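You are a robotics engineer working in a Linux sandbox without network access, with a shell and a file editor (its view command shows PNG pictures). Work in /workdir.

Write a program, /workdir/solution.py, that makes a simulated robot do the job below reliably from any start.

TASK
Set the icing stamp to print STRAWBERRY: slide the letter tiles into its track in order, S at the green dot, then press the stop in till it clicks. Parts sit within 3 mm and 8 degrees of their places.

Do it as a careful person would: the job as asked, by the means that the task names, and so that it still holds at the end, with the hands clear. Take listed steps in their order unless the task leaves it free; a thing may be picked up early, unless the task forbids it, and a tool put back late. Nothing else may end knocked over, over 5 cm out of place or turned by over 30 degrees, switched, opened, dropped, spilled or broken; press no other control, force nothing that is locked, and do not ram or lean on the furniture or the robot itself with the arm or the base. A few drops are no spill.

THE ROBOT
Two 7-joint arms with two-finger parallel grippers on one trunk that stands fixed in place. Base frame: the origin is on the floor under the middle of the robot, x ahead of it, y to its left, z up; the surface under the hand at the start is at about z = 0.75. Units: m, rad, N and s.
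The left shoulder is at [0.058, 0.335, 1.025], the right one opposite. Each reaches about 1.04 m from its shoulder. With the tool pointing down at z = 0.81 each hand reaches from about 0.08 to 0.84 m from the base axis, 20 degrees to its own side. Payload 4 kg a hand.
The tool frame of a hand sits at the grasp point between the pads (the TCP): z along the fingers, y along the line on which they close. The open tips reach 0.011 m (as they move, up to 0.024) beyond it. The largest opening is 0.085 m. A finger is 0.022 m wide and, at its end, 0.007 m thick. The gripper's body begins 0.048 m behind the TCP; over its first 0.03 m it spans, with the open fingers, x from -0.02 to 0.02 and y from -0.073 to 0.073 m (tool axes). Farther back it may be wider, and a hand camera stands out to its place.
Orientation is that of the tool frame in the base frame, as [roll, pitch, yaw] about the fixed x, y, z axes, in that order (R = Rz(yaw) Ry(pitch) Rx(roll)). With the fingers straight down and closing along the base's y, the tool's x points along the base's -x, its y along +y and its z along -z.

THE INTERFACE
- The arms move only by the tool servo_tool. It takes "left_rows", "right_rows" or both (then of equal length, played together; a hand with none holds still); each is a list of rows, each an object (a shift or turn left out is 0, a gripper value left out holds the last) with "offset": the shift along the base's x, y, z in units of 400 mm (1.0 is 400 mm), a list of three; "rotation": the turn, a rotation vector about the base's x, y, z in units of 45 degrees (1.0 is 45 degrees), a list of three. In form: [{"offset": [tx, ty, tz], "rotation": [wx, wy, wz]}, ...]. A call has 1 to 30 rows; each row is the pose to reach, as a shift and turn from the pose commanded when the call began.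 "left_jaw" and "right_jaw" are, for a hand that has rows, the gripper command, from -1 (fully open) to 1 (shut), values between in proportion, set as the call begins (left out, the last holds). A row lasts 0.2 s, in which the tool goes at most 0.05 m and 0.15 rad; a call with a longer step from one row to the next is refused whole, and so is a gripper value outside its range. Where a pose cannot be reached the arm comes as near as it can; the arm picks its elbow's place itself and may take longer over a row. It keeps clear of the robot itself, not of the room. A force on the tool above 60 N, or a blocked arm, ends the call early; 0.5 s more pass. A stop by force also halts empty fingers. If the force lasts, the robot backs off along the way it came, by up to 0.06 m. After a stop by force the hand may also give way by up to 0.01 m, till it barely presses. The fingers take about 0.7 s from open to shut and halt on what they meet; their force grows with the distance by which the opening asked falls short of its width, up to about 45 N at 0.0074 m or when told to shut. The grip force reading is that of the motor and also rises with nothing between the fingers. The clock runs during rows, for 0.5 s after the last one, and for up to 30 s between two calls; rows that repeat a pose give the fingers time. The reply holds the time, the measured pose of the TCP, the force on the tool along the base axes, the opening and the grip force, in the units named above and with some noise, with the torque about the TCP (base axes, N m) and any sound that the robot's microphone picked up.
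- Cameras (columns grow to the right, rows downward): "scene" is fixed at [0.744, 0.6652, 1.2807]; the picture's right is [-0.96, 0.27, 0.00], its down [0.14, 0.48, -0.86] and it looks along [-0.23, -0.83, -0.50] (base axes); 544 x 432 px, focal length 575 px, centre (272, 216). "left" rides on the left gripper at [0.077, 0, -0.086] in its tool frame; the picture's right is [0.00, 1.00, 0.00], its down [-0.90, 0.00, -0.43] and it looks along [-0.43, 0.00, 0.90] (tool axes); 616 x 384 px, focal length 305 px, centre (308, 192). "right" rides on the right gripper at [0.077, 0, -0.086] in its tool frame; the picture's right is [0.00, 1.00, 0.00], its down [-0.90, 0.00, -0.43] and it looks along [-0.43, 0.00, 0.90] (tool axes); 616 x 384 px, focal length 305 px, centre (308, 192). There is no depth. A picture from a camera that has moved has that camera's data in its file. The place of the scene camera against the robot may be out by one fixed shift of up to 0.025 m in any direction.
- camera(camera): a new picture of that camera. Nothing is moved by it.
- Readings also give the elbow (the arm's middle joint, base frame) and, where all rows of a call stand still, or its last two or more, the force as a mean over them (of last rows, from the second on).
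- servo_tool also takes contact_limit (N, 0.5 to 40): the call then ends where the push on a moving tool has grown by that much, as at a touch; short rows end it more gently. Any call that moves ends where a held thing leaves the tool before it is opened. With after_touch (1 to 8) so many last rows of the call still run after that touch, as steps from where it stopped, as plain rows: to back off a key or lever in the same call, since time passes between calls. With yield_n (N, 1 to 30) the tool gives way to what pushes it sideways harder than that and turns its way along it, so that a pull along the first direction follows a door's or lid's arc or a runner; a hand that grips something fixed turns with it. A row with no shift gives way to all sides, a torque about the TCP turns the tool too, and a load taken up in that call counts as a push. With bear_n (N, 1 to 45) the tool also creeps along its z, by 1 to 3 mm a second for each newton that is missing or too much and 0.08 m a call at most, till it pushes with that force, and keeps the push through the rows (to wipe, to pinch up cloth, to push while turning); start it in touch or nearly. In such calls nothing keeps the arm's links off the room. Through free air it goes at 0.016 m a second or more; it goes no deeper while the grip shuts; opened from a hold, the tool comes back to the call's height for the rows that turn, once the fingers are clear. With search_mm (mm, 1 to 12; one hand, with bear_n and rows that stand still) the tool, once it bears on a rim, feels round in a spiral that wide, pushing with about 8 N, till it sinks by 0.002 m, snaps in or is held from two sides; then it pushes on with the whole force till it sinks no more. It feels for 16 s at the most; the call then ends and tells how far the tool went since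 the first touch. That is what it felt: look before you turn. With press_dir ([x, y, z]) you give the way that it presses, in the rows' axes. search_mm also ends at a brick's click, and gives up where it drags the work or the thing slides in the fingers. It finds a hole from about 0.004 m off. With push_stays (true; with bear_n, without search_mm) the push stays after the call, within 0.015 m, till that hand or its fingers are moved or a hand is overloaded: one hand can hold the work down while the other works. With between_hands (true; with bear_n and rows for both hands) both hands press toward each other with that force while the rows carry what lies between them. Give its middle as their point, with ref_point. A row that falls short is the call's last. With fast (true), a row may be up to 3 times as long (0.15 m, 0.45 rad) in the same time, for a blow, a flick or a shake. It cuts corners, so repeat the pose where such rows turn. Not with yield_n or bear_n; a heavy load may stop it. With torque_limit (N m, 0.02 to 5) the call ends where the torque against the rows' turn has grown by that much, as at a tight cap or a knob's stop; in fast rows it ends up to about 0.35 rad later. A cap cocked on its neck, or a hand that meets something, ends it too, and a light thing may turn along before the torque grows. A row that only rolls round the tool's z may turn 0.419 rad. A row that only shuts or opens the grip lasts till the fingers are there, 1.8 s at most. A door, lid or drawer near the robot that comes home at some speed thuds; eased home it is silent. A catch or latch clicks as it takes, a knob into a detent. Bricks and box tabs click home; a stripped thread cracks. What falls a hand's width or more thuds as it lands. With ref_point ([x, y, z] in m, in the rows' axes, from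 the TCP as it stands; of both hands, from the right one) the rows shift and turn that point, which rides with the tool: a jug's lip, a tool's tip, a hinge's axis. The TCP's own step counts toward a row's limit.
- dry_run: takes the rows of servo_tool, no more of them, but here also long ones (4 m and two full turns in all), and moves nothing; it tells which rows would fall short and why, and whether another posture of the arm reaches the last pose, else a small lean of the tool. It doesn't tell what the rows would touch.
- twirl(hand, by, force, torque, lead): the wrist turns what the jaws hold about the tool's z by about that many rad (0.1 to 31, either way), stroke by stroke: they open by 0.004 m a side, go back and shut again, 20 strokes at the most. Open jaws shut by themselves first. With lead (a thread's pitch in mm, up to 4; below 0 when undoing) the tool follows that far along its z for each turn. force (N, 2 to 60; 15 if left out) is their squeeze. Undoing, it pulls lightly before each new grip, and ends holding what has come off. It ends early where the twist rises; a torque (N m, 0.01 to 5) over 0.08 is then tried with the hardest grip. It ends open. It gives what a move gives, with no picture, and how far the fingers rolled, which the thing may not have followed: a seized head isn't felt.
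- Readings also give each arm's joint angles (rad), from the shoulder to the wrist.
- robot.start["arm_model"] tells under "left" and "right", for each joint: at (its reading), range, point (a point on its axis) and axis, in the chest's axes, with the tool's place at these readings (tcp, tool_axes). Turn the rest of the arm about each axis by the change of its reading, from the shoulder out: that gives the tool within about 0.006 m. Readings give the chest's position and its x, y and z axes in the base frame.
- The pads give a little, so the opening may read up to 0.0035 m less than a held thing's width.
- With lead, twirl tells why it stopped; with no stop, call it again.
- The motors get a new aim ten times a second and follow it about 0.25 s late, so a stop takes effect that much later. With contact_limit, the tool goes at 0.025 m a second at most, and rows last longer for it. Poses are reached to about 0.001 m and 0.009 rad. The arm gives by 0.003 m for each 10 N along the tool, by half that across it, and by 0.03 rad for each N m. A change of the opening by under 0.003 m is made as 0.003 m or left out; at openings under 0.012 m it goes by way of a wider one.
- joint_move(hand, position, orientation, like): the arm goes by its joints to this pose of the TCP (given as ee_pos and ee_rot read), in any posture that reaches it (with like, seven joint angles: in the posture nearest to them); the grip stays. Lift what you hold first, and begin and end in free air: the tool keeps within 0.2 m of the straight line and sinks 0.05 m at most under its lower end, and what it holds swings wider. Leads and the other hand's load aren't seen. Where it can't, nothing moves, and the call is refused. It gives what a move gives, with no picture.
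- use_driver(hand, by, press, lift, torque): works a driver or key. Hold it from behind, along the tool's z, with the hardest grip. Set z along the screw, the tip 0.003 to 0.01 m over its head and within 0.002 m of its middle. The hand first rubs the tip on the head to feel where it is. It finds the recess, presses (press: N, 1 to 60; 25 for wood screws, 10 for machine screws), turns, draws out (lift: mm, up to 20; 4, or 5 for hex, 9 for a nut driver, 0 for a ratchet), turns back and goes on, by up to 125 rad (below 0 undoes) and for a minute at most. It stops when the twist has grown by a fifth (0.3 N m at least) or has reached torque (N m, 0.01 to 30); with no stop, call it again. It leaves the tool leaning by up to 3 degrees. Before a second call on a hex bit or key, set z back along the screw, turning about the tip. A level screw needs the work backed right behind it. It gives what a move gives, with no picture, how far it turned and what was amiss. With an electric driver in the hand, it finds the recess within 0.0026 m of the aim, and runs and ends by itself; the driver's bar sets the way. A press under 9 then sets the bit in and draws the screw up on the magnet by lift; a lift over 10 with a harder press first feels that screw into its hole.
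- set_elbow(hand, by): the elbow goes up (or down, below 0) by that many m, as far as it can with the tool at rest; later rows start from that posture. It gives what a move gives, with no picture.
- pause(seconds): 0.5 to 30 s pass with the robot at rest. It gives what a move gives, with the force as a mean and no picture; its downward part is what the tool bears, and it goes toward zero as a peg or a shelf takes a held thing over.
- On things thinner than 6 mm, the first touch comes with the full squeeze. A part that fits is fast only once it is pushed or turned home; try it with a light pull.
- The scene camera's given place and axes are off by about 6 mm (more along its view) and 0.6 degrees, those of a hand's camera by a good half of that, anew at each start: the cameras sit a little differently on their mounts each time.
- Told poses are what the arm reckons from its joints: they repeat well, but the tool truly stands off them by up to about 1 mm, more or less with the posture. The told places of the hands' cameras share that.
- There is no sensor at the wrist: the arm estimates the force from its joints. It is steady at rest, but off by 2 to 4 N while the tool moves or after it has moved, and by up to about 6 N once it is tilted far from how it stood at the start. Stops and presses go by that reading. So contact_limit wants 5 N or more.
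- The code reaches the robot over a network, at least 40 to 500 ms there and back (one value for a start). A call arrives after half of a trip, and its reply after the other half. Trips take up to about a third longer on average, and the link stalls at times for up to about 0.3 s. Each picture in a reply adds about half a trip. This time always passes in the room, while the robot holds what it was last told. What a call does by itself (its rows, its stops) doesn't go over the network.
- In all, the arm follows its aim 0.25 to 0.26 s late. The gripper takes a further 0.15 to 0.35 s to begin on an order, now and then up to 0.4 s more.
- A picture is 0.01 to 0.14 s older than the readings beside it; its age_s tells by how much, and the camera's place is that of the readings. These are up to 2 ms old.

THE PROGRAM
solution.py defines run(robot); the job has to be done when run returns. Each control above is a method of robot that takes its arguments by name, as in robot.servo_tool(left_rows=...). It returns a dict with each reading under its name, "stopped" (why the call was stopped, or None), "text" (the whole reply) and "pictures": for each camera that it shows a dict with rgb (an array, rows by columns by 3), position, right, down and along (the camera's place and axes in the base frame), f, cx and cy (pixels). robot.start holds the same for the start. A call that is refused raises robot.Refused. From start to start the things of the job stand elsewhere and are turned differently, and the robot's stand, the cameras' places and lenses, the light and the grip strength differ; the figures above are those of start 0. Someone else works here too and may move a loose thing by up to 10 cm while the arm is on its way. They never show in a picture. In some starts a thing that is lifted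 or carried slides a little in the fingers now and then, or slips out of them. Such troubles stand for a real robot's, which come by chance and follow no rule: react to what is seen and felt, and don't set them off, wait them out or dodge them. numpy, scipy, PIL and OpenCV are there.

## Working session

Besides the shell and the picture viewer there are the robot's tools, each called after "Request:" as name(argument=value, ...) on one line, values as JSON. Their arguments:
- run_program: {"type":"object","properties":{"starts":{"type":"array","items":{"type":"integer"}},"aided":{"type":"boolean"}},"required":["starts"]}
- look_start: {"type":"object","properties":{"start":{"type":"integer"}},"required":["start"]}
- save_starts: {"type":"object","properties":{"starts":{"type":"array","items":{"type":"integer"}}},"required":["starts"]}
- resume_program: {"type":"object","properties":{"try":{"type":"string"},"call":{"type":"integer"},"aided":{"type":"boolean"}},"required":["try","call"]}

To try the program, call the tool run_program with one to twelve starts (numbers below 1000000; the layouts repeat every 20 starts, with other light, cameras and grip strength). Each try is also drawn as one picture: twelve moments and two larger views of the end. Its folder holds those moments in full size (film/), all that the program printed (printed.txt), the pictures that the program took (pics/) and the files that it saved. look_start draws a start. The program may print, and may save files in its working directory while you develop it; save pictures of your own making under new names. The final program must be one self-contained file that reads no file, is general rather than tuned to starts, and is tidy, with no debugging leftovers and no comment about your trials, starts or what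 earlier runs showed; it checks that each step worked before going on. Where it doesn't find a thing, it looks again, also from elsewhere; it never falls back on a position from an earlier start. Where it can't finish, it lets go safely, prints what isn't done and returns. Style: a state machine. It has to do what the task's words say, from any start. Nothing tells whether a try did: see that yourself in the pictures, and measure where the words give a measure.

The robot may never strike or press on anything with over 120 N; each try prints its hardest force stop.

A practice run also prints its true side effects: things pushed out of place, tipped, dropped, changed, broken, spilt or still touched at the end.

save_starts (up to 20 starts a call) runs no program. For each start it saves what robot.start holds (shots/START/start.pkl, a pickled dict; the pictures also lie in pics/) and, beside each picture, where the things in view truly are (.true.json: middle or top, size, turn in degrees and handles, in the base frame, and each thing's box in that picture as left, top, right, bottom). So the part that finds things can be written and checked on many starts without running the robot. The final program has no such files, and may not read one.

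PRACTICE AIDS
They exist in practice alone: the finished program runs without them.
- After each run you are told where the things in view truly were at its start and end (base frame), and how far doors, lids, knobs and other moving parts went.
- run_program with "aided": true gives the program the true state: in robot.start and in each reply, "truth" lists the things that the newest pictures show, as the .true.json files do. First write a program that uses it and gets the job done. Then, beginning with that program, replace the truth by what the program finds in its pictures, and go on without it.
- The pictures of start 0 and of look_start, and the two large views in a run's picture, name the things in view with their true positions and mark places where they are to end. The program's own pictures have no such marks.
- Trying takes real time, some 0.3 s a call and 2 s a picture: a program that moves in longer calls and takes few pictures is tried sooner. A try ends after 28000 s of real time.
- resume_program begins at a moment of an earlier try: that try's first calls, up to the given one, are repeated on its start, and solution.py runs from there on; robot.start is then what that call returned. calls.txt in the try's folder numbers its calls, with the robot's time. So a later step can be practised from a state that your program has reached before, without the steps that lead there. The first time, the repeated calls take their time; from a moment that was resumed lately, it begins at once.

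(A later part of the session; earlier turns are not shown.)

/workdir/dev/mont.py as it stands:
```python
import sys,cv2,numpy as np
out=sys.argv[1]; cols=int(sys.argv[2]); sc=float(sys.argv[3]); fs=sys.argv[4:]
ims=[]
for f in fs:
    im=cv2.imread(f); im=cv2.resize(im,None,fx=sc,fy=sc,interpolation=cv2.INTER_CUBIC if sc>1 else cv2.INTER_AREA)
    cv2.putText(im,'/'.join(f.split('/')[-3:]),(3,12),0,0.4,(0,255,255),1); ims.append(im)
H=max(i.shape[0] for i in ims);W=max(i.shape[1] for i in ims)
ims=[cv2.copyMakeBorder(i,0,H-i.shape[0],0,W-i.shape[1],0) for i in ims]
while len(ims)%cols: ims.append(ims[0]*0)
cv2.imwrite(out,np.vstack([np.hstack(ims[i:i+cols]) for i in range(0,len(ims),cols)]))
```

View /workdir/pics/m.png

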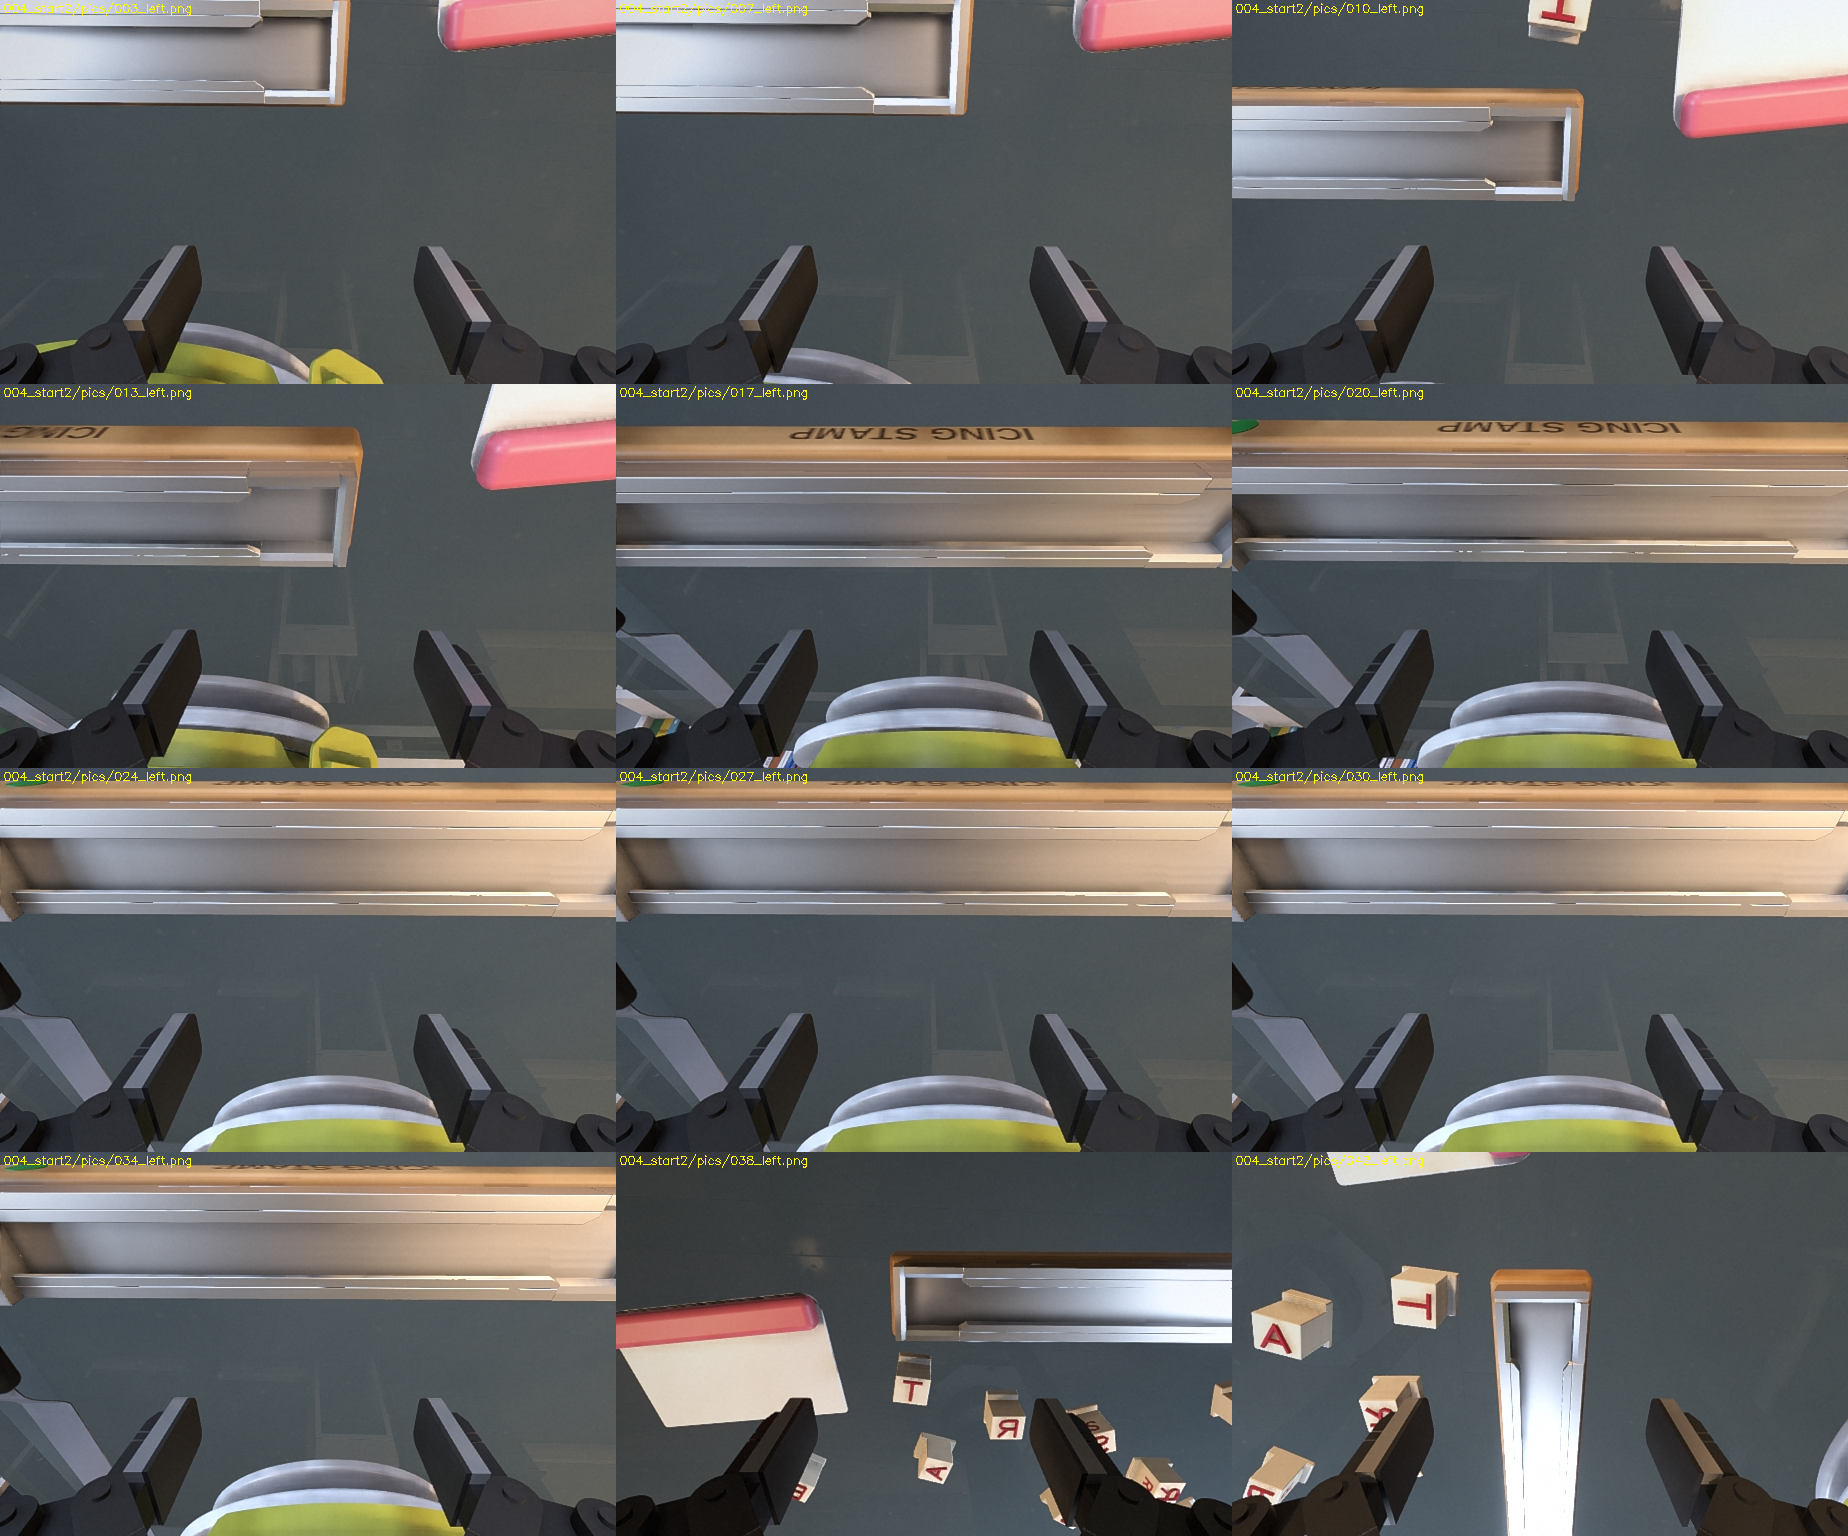

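```bash
cd /workdir; python3 dev/mont.py pics/m.png 3 1 $(ls runs/004_start2/pics/*left.png | tail -8 | head -8);  python3 -c "
import cv2,numpy as np
a=cv2.imread('runs/004_start2/pics/010_left.png')[70:220,220:380]
b=cv2.imread('runs/004_start2/pics/013_left.png')[40:190,220:380]
c=cv2.imread('runs/004_start2/pics/042_left.png')[100:250,230:390]
cv2.imwrite('pics/z.png',cv2.resize(np.hstack([a,b,c]),None,fx=4,fy=4,interpolation=cv2.INTER_CUBIC))"
```

```text
(no output)
```

View /workdir/pics/m.png

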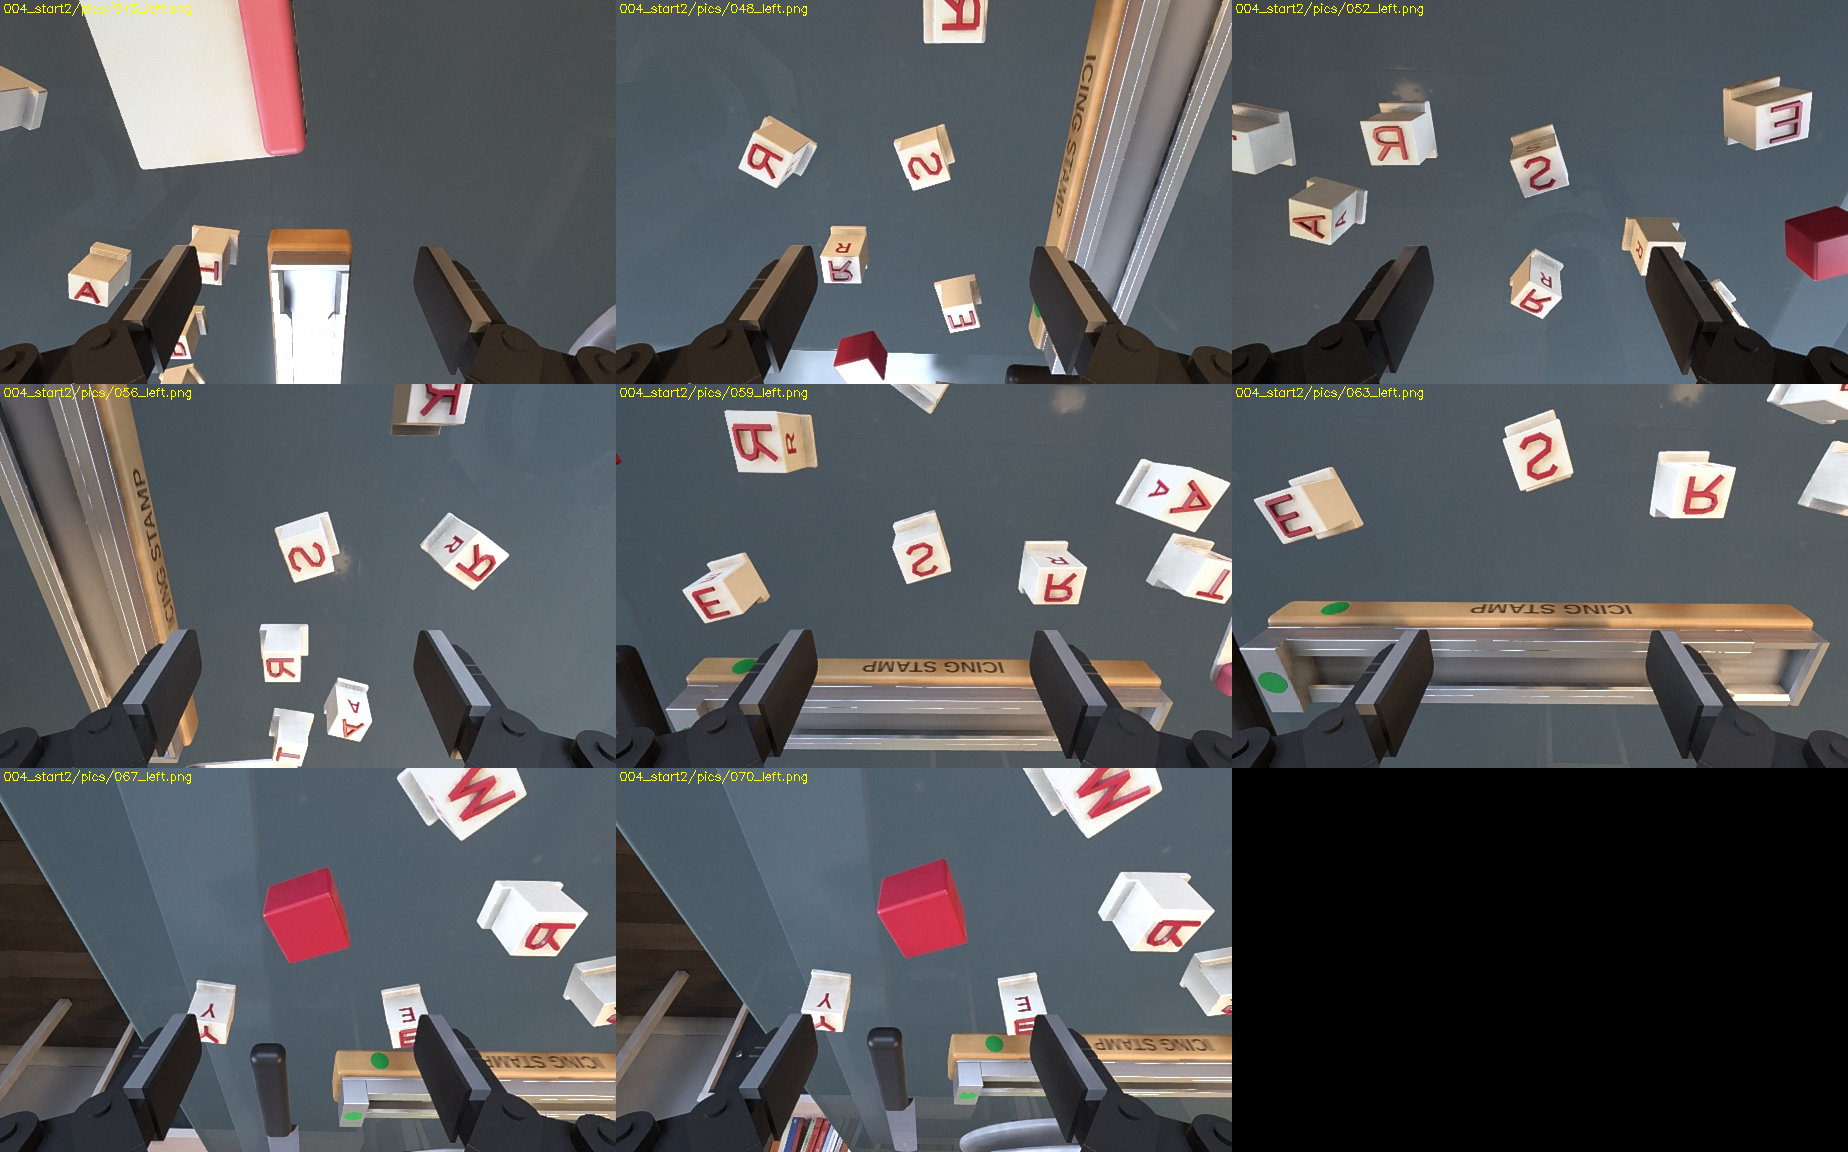

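View /workdir/pics/z.png

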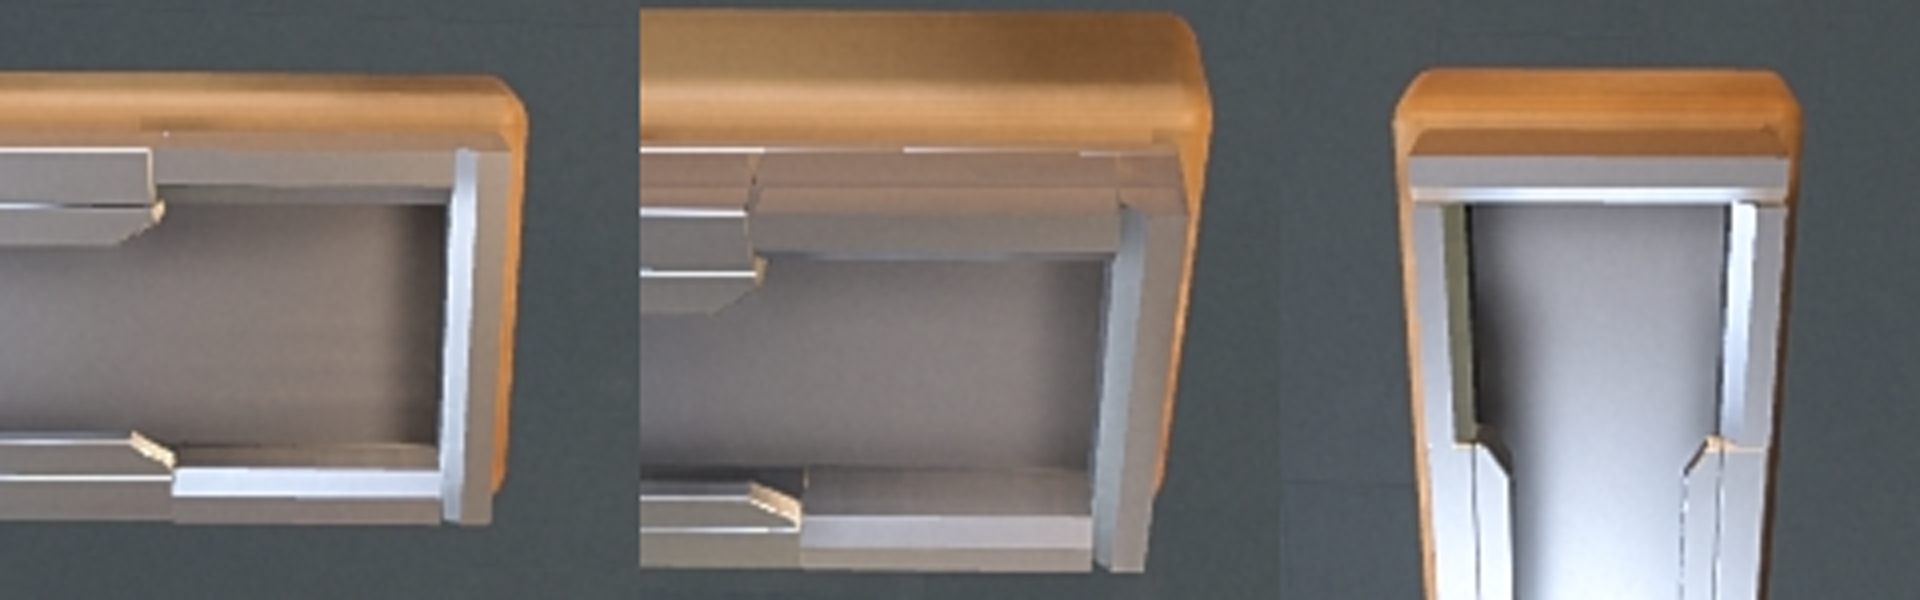

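```bash
cd /workdir; cat > dev/geo.py <<'E'
import pickle,numpy as np,cv2
from scipy.spatial.transform import Rotation as Rot
from scipy.optimize import least_squares
np.set_printoptions(precision=4,suppress=True,linewidth=150)
class V:
    def __init__(s,p,cal=np.zeros(6)):
        s.p=p; s.rgb=p['rgb']; s.R0=np.array([p['right'],p['down'],p['along']]).T
        u,_,vt=np.linalg.svd(s.R0); s.R0=u@vt; s.t0=np.array(p['position']); s.f=p['f']; s.c=np.array([p['cx'],p['cy']]); s.set(cal)
    def set(s,cal):
        s.t=s.t0+s.R0@cal[:3]; s.R=s.R0@Rot.from_rotvec(cal[3:6]).as_matrix()
    def proj(s,X):
        q=(np.asarray(X)-s.t)@s.R; return s.c+s.f*q[...,:2]/q[...,2:]
    def ray(s,uv):
        uv=np.asarray(uv,float); return np.concatenate([(uv-s.c)/s.f,np.ones(uv.shape[:-1]+(1,))],-1)@s.R.T
    def back(s,uv,z):
        r=s.ray(uv); return s.t+r*((z-s.t[2])/r[...,2:])
def redness(rgb):
    a=rgb.astype(np.float32)+8
    return (a[...,0]-a[...,1])/(a[...,0]+a[...,1])
E
cat > dev/cal1.py <<'E'
import sys; sys.path.insert(0,'dev')
from geo import *
L=pickle.load(open('runs/004_start2/log.pkl','rb'))
vs=[V(r['pictures']['left']) for r in L]
tr=[t for t in L[0]['state']['truth']]
tiles={}
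for r in L:
    for t in r['truth']:
        if 'tile' in t['name'] and t['name'][7]!='t': tiles[(t['name'][7],tuple(t['centre']))]=t
tiles=list(tiles.values())
obs=[]
for i,v in enumerate(vs):
    m=(redness(v.rgb)>0.25).astype(np.uint8)
    n,lab,st,cen=cv2.connectedComponentsWithStats(m)
    for j,t in enumerate(tiles):
        X=np.array(t['centre'][:2]+[0.7745]); uv=v.proj(X); d=np.linalg.norm(X-v.t)
        if not(25<uv[0]<590 and 25<uv[1]<240): continue
        best=None
        for k in range(1,n):
            if st[k,4]>150*(0.12/d)**2 and st[k,4]<900*(0.12/d)**2 and np.linalg.norm(cen[k]-uv)<18: best=k
        if best: 
            ys,xs=np.nonzero(lab==best); obs.append((i,j,cen[best]))
print(len(obs))
def res(x):
    for v in vs: v.set(x[:6])
    P=x[6:].reshape(-1,2)
    r=[vs[i].proj(np.r_[P[j],0.7742])-uv for i,j,uv in obs]
    return np.r_[np.ravel(r),x[:3]/0.004*0.5,x[3:6]/0.006*0.5,(P-[t['centre'][:2] for t in tiles]).ravel()/0.002*0.5]
x0=np.r_[np.zeros(6),np.ravel([t['centre'][:2] for t in tiles])]
s=least_squares(res,x0,loss='soft_l1',x_scale=0.001)
print(s.x[:6],np.std(s.fun[:2*len(obs)]),(s.x-x0)[6:].reshape(-1,2))
np.save('dev/cal004.npy',s.x[:6])
# rectified letters
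out=[]
for j,t in enumerate(tiles):
    row=[]
    for i,jj,uv in obs:
        if jj!=j: continue
        a=np.radians(t['yaw']); g=(np.arange(200)-99.5)*0.00015
        X,Y=np.meshgrid(g,-g); P=np.stack([t['centre'][0]+np.cos(a)*X-np.sin(a)*Y,t['centre'][1]+np.sin(a)*X+np.cos(a)*Y,X*0+0.775],-1)
        q=vs[i].proj(P).astype(np.float32); row.append(cv2.remap(vs[i].rgb,q[...,0],q[...,1],cv2.INTER_CUBIC))
    row=(row+[np.zeros((200,200,3),np.uint8)]*6)[:5]; out.append(np.vstack(row))
cv2.imwrite('pics/z.png',np.hstack(out)[...,::-1])
E
python3 dev/cal1.py
```

```text
18
[ 0.001   0.0004 -0.0004  0.0027 -0.0058 -0.0007] 0.269948588023633 [[-0.0002  0.0006]
 [-0.0011  0.0001]
 [-0.0007  0.0006]
 [ 0.      0.    ]
 [ 0.      0.    ]
 [ 0.     -0.001 ]
 [-0.001   0.0016]
 [ 0.0003  0.0002]
 [ 0.      0.    ]]
```

View /workdir/pics/z.png

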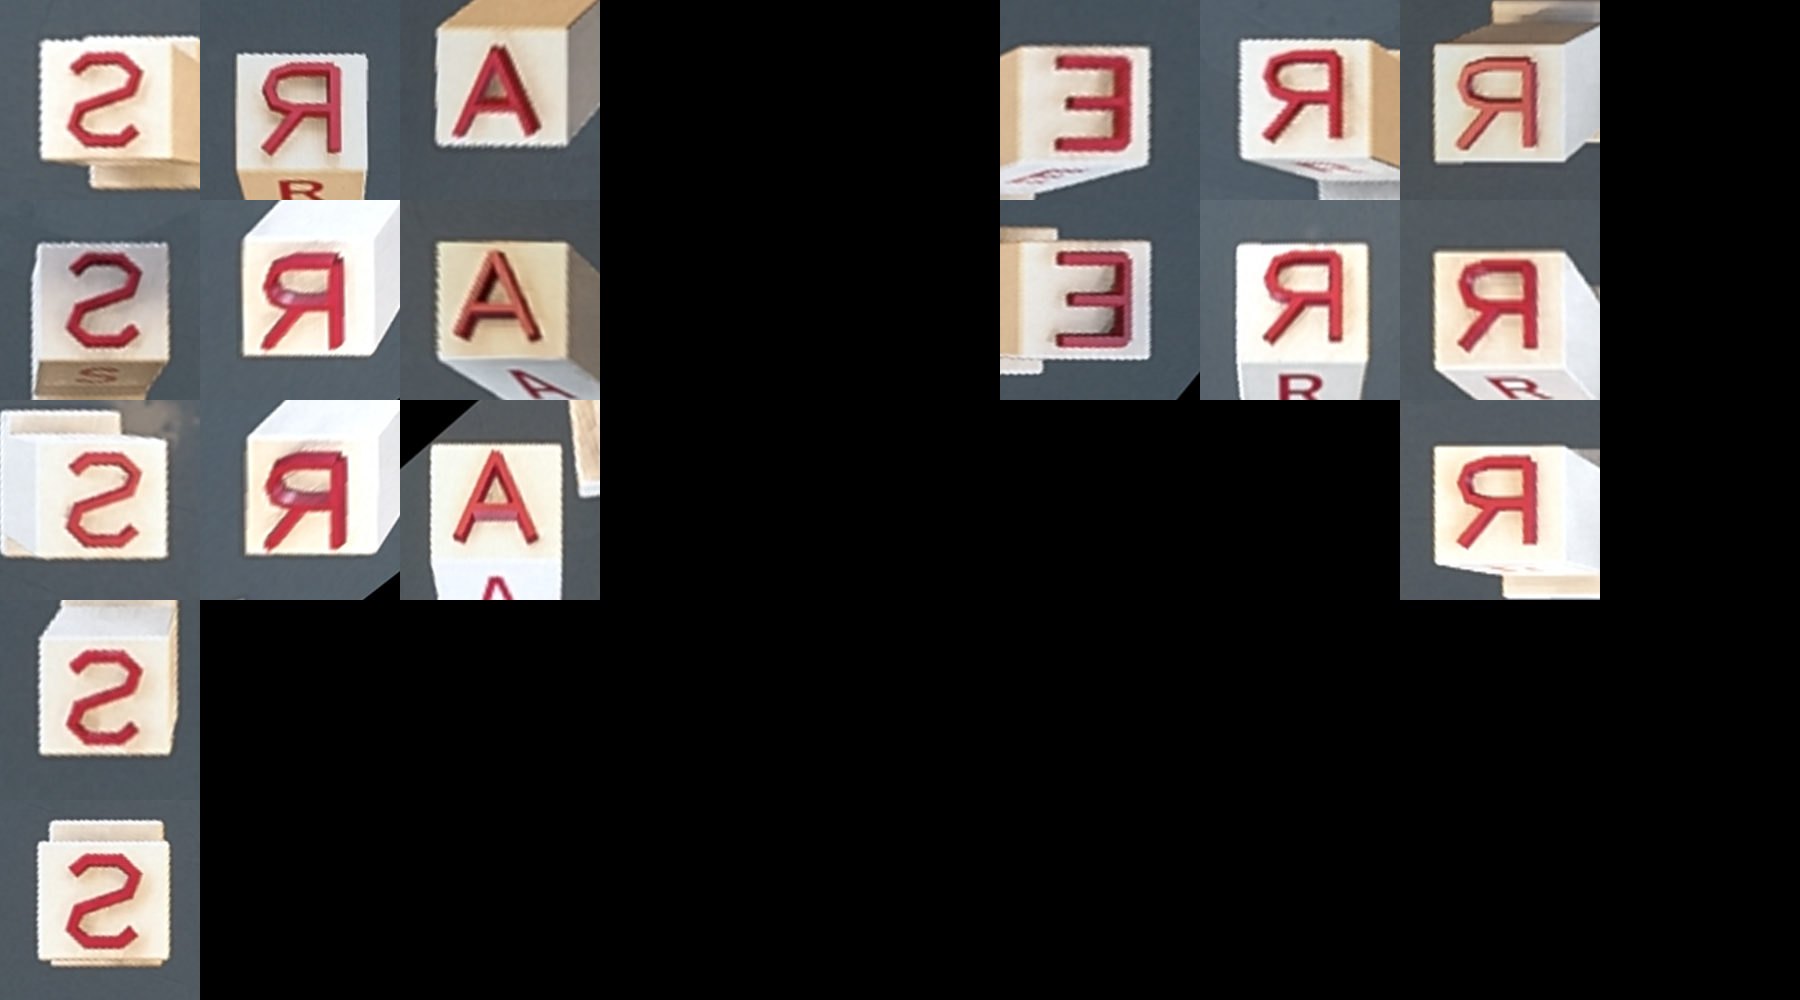

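```bash
cd /workdir; cat > dev/tri.py <<'E'
import sys; sys.path.insert(0,'dev')
from geo import *
L=pickle.load(open('runs/004_start2/log.pkl','rb'))
cal=np.load('dev/cal004.npy')
vs=[V(r['pictures']['left'],cal) for r in L]
O={2:(220,70),3:(220,40),11:(230,100)}
a=np.radians(-88); Rs=Rot.from_euler('z',a).as_matrix(); c=np.array([0.664,0.121,0.75])
def tri(name,d):
    def f(X): return np.ravel([vs[i].proj(X)-(np.array(O[i])+(np.array(uv)+.5)/4-.5) for i,uv in d.items()])
    s=least_squares(f,[0.66,0.23,0.78],x_scale=.001); print(name,((s.x-c)@Rs*1000).round(1),np.abs(s.fun).max().round(2))
tri('lip far out',{2:(172,522),3:(160,568),11:(485,450)})
tri('lip near out',{2:(150,149),3:(108,213),11:(148,446)})
tri('end far',{2:(491,523),3:(503,572),11:(508,158)})
tri('end near',{2:(510,153),3:(547,215),11:(130,156)})
tri('lip in far',{2:(133,437),3:(110,487),11:(406,476)})
tri('lip in near',{2:(120,243),3:(75,312),11:(231,476)})
tri('ch top',{2:(172,495),3:(160,546),11:(465,447)})
tri('ch bot',{2:(176,467),3:(162,515),11:(441,437)})
tri('floor',{2:(176,443),3:(166,468)})
tri('endwall ch top far',{2:(460,522),3:(472,570),11:(506,188)})
tri('endwall ch bot far',{2:(442,518),3:(452,560),11:(505,203)})
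tri('side ch bot end',{2:(440,470),3:(452,518),11:(452,205)})
# rectified full views
out=[]
for i,z in [(2,.777),(10,.777),(17,.777),(17,.785),(16,.777)]:
    X,Y=np.meshgrid(np.arange(-140,140,.15),np.arange(30,-30,-.15)); P=np.stack([X,Y,X*0],-1)/1000@Rs.T+[c[0],c[1],z]
    q=vs[i].proj(P).astype(np.float32); out.append(cv2.remap(vs[i].rgb,q[...,0],q[...,1],cv2.INTER_CUBIC))
cv2.imwrite('pics/z.png',np.vstack(out)[...,::-1])
E
python3 dev/tri.py;  python3 -c "
import cv2,numpy as np
a=cv2.imread('runs/003_start0/pics/030_left.png')[60:210,370:530]
b=cv2.imread('runs/003_start0/pics/009_left.png')[120:270,220:380]
c=cv2.imread('runs/004_start2/pics/063_left.png')[200:350,0:160]
cv2.imwrite('pics/z2.png',cv2.resize(np.hstack([a,b,c]),None,fx=4,fy=4,interpolation=cv2.INTER_CUBIC))"
```

```text
lip far out [-92.7  18.3  29.9] 0.92
lip near out [-93.2 -18.3  29.3] 0.72
end far [-125.1   18.6   30. ] 0.65
end near [-125.2  -18.    29.1] 0.67
lip in far [-89.    9.8  28.1] 1.23
lip in near [-89.4  -9.7  29. ] 1.25
ch top [-92.8  16.   29.2] 0.54
ch bot [-93.2  13.6  27.5] 0.57
floor [-92.4  14.3  20. ] 0.28
endwall ch top far [-122.1   18.6   29.8] 0.52
endwall ch bot far [-120.2   18.8   28.4] 0.81
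side ch bot end [-119.9   13.5   28.1] 0.82
```

View /workdir/pics/z2.png

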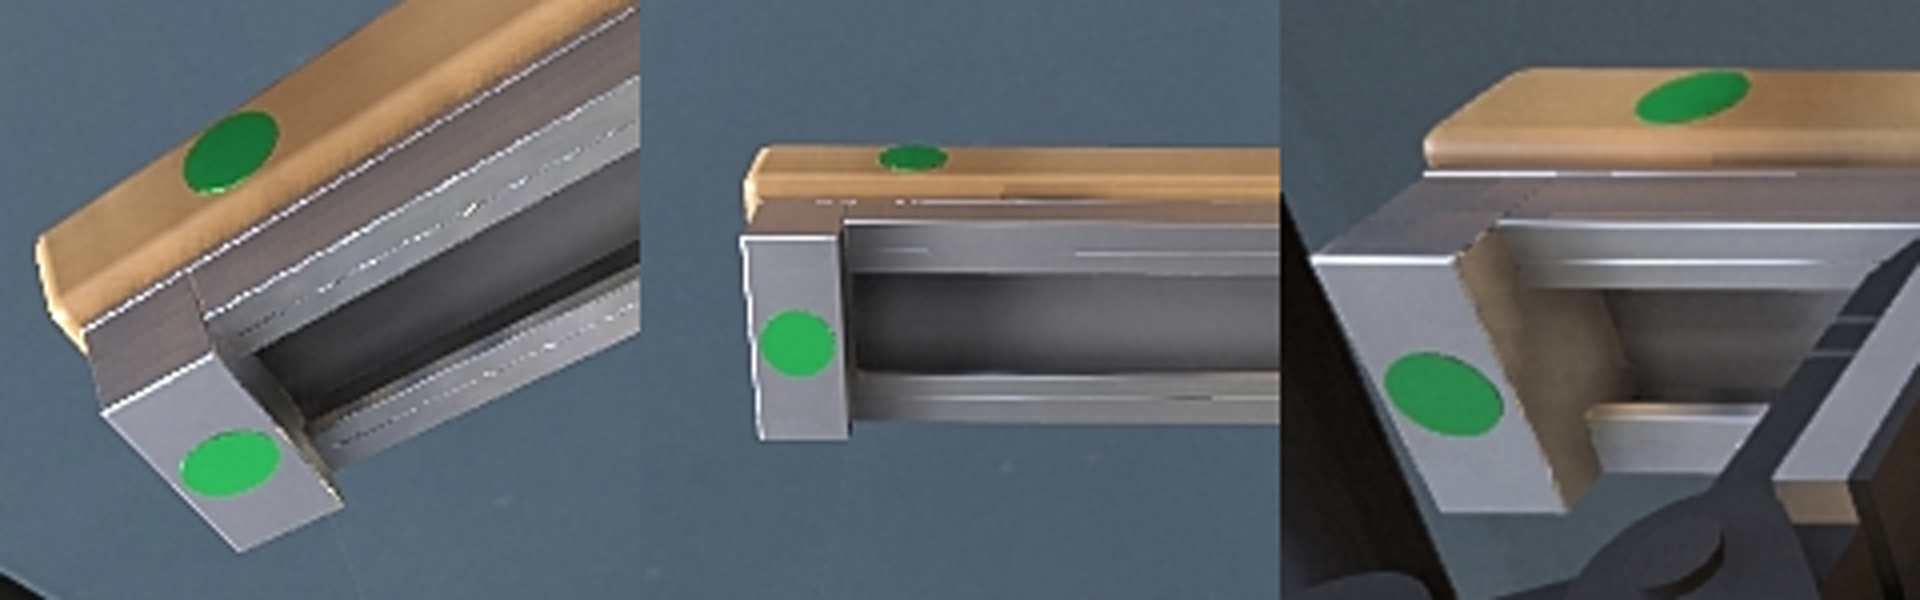

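```bash
cd /workdir; cat > dev/base.py <<'E'
import numpy as np, cv2, pickle
from scipy.spatial.transform import Rotation as Rot
np.set_printoptions(precision=4,suppress=True,linewidth=150)
def Rz(a): return Rot.from_euler('z',a).as_matrix()
def Ry(a): return Rot.from_euler('y',a).as_matrix()
def wrap(a): return (a+np.pi)%(2*np.pi)-np.pi
def toolR(h,t): return Rz(h)@Ry(-t)@np.diag([1.,-1,-1])
CAM=np.array([0.077,0,-0.086]); TIP=0.0235; TILT=np.radians(26); UP=np.array([0,0,1.])
class Arm:
    def __init__(s,robot,side,sh):
        s.robot=robot; s.side=side; s.sh=sh; s.shoulder=np.array([0.058,0.335 if side=='left' else -0.335,1.025])
    def g(s,k): return s.sh['last'][s.side+'_'+k]
    @property
    def R(s): return Rot.from_euler('xyz',s.g('ee_rot')).as_matrix()
    @property
    def p(s): return np.array(s.g('ee_pos'))+s.R[:,2]*TIP
    def ht(s):
        R=s.R; h=np.arctan2(R[0,1],-R[1,1]); w=s.p-R[:,2]*0.333-s.shoulder
        g=np.arctan2(w[1],w[0])-s.g('joint angles')[6]; h=g+wrap(h-g)
        return h,np.arctan2(R[2,0],-R[2,2])
    def reach(s,p,h,t):
        w=p-toolR(h,t)[:,2]*0.333-s.shoulder
        return np.linalg.norm(w), h-np.arctan2(w[1],w[0])
    def go(s,p=None,h=None,t=None,width=None,step=0.04,rstep=0.13,hold=0,**kw):
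        h0,t0=s.ht(); p=s.p if p is None else np.array(p,float); h=h0 if h is None else h; t=t0 if t is None else t
        while True:
            p0=s.p; R0=s.R; h0,t0=s.ht(); e0=np.array(s.g('ee_pos'))
            n=max(1,int(np.ceil(max(np.linalg.norm(p-p0)/step,np.hypot(h-h0,t-t0)/rstep))))
            m=min(n,22); rows=[]
            for i in range(1,m+1):
                k=i/n; R=toolR(h0+k*(h-h0),t0+k*(t-t0))
                rows.append({'offset':list((p0+k*(p-p0)-R[:,2]*TIP-e0)/0.4),'rotation':list(Rot.from_matrix(R@R0.T).as_rotvec()/(np.pi/4))})
            if m==n: rows+=[rows[-1]]*hold
            a={s.side+'_rows':rows}
            if width is not None: a[s.side+'_jaw']=float(np.clip(1-2*width/0.085,-1,1))
            r=s.sh['last']=s.robot.servo_tool(**a,**kw)
            extra=[l for l in r['text'].split('\n') if not l.startswith(('left','right','chest','clock'))]
            if extra or r['stopped']: print('  NOTE',r['stopped'],extra)
            if r['stopped']: return r
            if m==n:
                e=s.p-p; er=Rot.from_matrix(s.R@toolR(h,t).T).as_rotvec()
                if np.linalg.norm(e)>0.002 or np.linalg.norm(er)>0.02: print('  ERR',e,er)
                return r
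    def info(s,tag): print(tag,'t',s.sh['last']['clock'],'p',s.p,'ht',np.degrees(s.ht()).round(1),'F',s.g('wrist_force'),'w',s.g('width'),s.g('grip_force'),'q',s.g('joint angles'))
E
cat dev/base.py > solution.py; cat >> solution.py <<'E'
def run(robot):
    sh={'last':robot.start}; L=Arm(robot,'left',sh); Rr=Arm(robot,'right',sh); log=[]
    def snap(a,tag=''):
        r=robot.camera(camera=a.side); r['state']=sh['last']; r['tag']=tag; log.append(r); return r['truth']
    def get(tr,n): return [t for t in tr if t['name']==n]
    tr=robot.start['truth']
    Rr.go([0.35,-0.42,1.02],-0.3,0)
    L.go([0.55,0.15,0.92],0,TILT)
    tr2=snap(L,'over')
    st=get(tr,'icing stamp')[0]
    def pocket(st):
        a=np.radians(st['yaw']); u=np.array([np.cos(a),np.sin(a),0]); c=np.array(st['centre'][:2]+[0.75]); return a,u,c
    def direct(tile,i):
        nonlocal st
        a,u,c=pocket(st); hi=wrap(a+np.pi/2)
        h=wrap(np.radians(tile['yaw'])+np.pi/2); f=np.array([np.cos(h),np.sin(h),0])
        g=np.array(tile['centre'][:2]+[0.7665])+f*0.002
        print(tile['name'],L.reach(g,h,TILT))
        L.go(np.r_[L.p[:2],0.83]); L.go(g+UP*0.05,h,TILT,width=0.03); snap(L,'pre')
        L.go(g+UP*0.02); L.go(g,h,TILT,step=0.01); L.info('at')
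        L.go(g,h,TILT,width=0,hold=3); L.info('grip'); snap(L,'grip')
        L.go(g+UP*0.055,h,TILT,step=0.02); 
        f=np.array([np.cos(hi),np.sin(hi),0])
        pk=c-u*0.1065+UP*0.0365+f*0.002
        L.go(pk+UP*0.035-f*0.04,hi,TILT); st=get(snap(L,'stamp'),'icing stamp')[0]; a,u,c=pocket(st);pk=c-u*0.1065+UP*0.0365+f*0.002
        L.go(pk+UP*0.014,hi,TILT,step=0.02);L.go(pk+UP*0.014,hi,TILT); L.info('hover'); snap(L,'hover')
        L.go(pk+UP*0.001,hi,TILT,step=0.004,contact_limit=8); L.info('in')
        L.go(pk+UP*0.001,hi,TILT,width=0.025,hold=2); L.info('open'); snap(L,'open')
        x=min(-0.07,0.097-0.02*i-0.013)
        L.go(pk+UP*0.001+u*(x+0.1065+0.0025),hi,TILT,step=0.008); L.info('slid'); 
        L.go(L.p-u*0.002); L.go(L.p+UP*0.035-f*0.0,step=0.015); t=snap(L,'after')
        print([(x['name'][7:8],x['centre'],x['yaw'],x['tilt']) for x in t if 'stamp' in x['name'] or ('tile' in x['name'] and x['centre'][2]>0.77)])
    for i,(n,k) in enumerate([('s',0),('t',0),('r',1),('a',0),('w',0),('e',0)]):
        direct(get(tr,f'letter {n} tile')[k],i)
    # finger length
    L.go([0.5,0.2,0.82],0,0,width=0.02,hold=2); L.go([0.5,0.2,0.76]);L.info('pre touch'); L.go([0.5,0.2,0.745],step=0.002,contact_limit=6); L.info('touch')
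    L.go([0.5,0.2,0.77],0,TILT); L.go([0.5,0.2,0.762]);L.info('pre touch'); L.go([0.5,0.2,0.745],step=0.002,contact_limit=6); L.info('touch')
    L.go([0.5,0.2,0.85])
    pickle.dump(log,open('log.pkl','wb'))
E
```

```text
(no output)
```

Request:
run_program(starts=[0], aided=true)

```text
start 0: the program ran to its end; ended at 157 s after 131 calls; force stops 0; side effects: none; picture: runs/005_start0/film.png
truly, at the start (base frame, m): icing stamp middle [0.727, 0.084, 0.767], turned -98.0 degrees; letter s tile middle [0.655, 0.072, 0.762], turned -91.0 degrees; letter t tile middle [0.537, 0.12, 0.762], turned -79.0 degrees; letter r tile middle [0.581, -0.08, 0.762], turned 15.0 degrees; letter a tile middle [0.633, 0.179, 0.762], turned -84.0 degrees; letter w tile middle [0.554, 0.021, 0.762], turned -45.0 degrees; letter b tile middle [0.546, 0.167, 0.762], turned 118.0 degrees; letter e tile middle [0.635, -0.012, 0.762], turned -54.0 degrees; letter r tile middle [0.565, 0.073, 0.762], turned -96.0 degrees; letter r tile middle [0.653, 0.13, 0.762], turned 32.0 degrees; letter y tile middle [0.651, -0.09, 0.762], turned -85.0 degrees; end stop middle [0.585, -0.141, 0.76], turned 63.0 degrees; icing scraper middle [0.658, 0.3, 0.756], turned -82.0 degrees; strawberry middle [0.691, 0.557, 0.767], turned 172.0 degrees; front carrier clip middle [0.861, 0.21, 0.82], turned to 166.0 degrees (shut 0.0, open 168.0); strawberry middle [0.66, 0.602, 0.77], turned -80.0 degrees
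truly, at the end (base frame, m): icing stamp middle [0.726, 0.084, 0.767], turned -98.0 degrees; letter s tile middle [0.72, 0.037, 0.782], turned -95.0 degrees; letter t tile middle [0.722, 0.056, 0.782], turned -95.0 degrees; letter r tile middle [0.581, -0.08, 0.762], turned 15.0 degrees; letter a tile middle [0.728, 0.096, 0.782], turned -95.0 degrees; letter w tile middle [0.731, 0.115, 0.782], turned -95.0 degrees; letter b tile middle [0.546, 0.167, 0.762], turned 118.0 degrees; letter e tile middle [0.737, 0.153, 0.782], turned -98.0 degrees; letter r tile middle [0.725, 0.076, 0.782], turned -95.0 degrees; letter r tile middle [0.653, 0.13, 0.762], turned 32.0 degrees; letter y tile middle [0.651, -0.09, 0.762], turned -85.0 degrees; end stop middle [0.585, -0.141, 0.76], turned 63.0 degrees; icing scraper middle [0.658, 0.3, 0.756], turned -82.0 degrees; front carrier clip middle [0.861, 0.21, 0.82], turned to 166.0 degrees (shut 0.0, open 168.0); icing spatula middle [0.859, -0.095, 0.764], turned 2.0 degrees
truly, parts that move: front carrier clip turns from 0 (shut) to 168 (open) degrees: 166 at the start, 166 to 166 on the way, 166 at the end; turntable platter turns from 0 (shut) to 360 (open) degrees: 0 at the start, 0 to 0 on the way, 0 at the end
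7664] ht [36.3 25.8] F [-1.0, -0.4, -0.4] w 0.02 44.2 q [1.025, 1.103, 0.644, 1.126, -0.159, 0.909, -1.269]
hover t 136.1 p [0.7425 0.1893 0.8008] ht [-7.9 25.8] F [-0.2, 0.0, 0.1] w 0.02 44.9 q [0.173, 0.845, -0.086, 1.435, 0.25, 0.424, -0.281]
  NOTE stopped in row 4 (left hand): the force on the tool changed by as much as was asked; the commanded pose now lies on the row's line, as far along as the tool got ["stopped in row 4 (left hand): the force on the tool changed by as much as was asked; the commanded pose now lies on the row's line, as far along as the tool got"]
in t 138.4 p [0.743  0.1893 0.793 ] ht [-8.3 26.2] F [0.2, 0.2, 0.8] w 0.02 44.8 q [0.169, 0.857, -0.086, 1.447, 0.253, 0.393, -0.276]
open t 139.8 p [0.7426 0.1893 0.7883] ht [-7.8 26.2] F [1.6, 0.9, 1.2] w 0.0248 0.1 q [0.168, 0.864, -0.086, 1.452, 0.248, 0.38, -0.281]
slid t 142.0 p [0.7375 0.1506 0.7867] ht [-7.9 25.7] F [-0.2, 0.7, 0.1] w 0.0248 0.0 q [0.269, 0.876, -0.038, 1.419, 0.243, 0.414, -0.349]
[('t', [0.726, 0.084, 0.767], -98.0, 0), ('s', [0.72, 0.037, 0.782], -95.0, 0), ('t', [0.722, 0.056, 0.782], -95.0, 0), ('a', [0.728, 0.096, 0.782], -95.0, 0), ('w', [0.731, 0.115, 0.782], -95.0, 0), ('e', [0.737, 0.153, 0.782], -98.0, 0), ('r', [0.725, 0.076, 0.782], -95.0, 0)]
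pre touch t 148.7 p [0.5004 0.1987 0.7596] ht [-0.2  0.1] F [0.7, -0.1, 1.0] w 0.0195 0.0 q [0.225, 0.709, -0.094, 1.799, 0.105, 0.637, -0.379]
  NOTE stopped in row 8 (left hand): the force on the tool changed by as much as was asked; the commanded pose now lies on the row's line, as far along as the tool got ["stopped in row 8 (left hand): the force on the tool changed by as much as was asked; the commanded pose now lies on the row's line, as far along as the tool got"]
touch t 151.0 p [0.4995 0.2001 0.7504] ht [-0.2  0.1] F [1.0, 0.5, 3.6] w 0.0195 0.0 q [0.223, 0.724, -0.091, 1.806, 0.106, 0.613, -0.377]
pre touch t 153.8 p [0.5007 0.1999 0.7606] ht [ 0.3 26.1] F [0.7, 1.2, 0.2] w 0.0195 0.1 q [0.677, 0.646, 0.36, 2.285, 0.166, -0.18, -0.606]
  NOTE stopped in row 6 (left hand): the force on the tool changed by as much as was asked; the commanded pose now lies on the row's line, as far along as the tool got ["stopped in row 6 (left hand): the force on the tool changed by as much as was asked; the commanded pose now lies on the row's line, as far along as the tool got"]
touch t 155.7 p [0.5004 0.1996 0.7552] ht [ 0.3 26.1] F [0.6, 0.1, -0.4] w 0.0195 0.0 q [0.677, 0.663, 0.358, 2.286, 0.161, -0.197, -0.606]
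```

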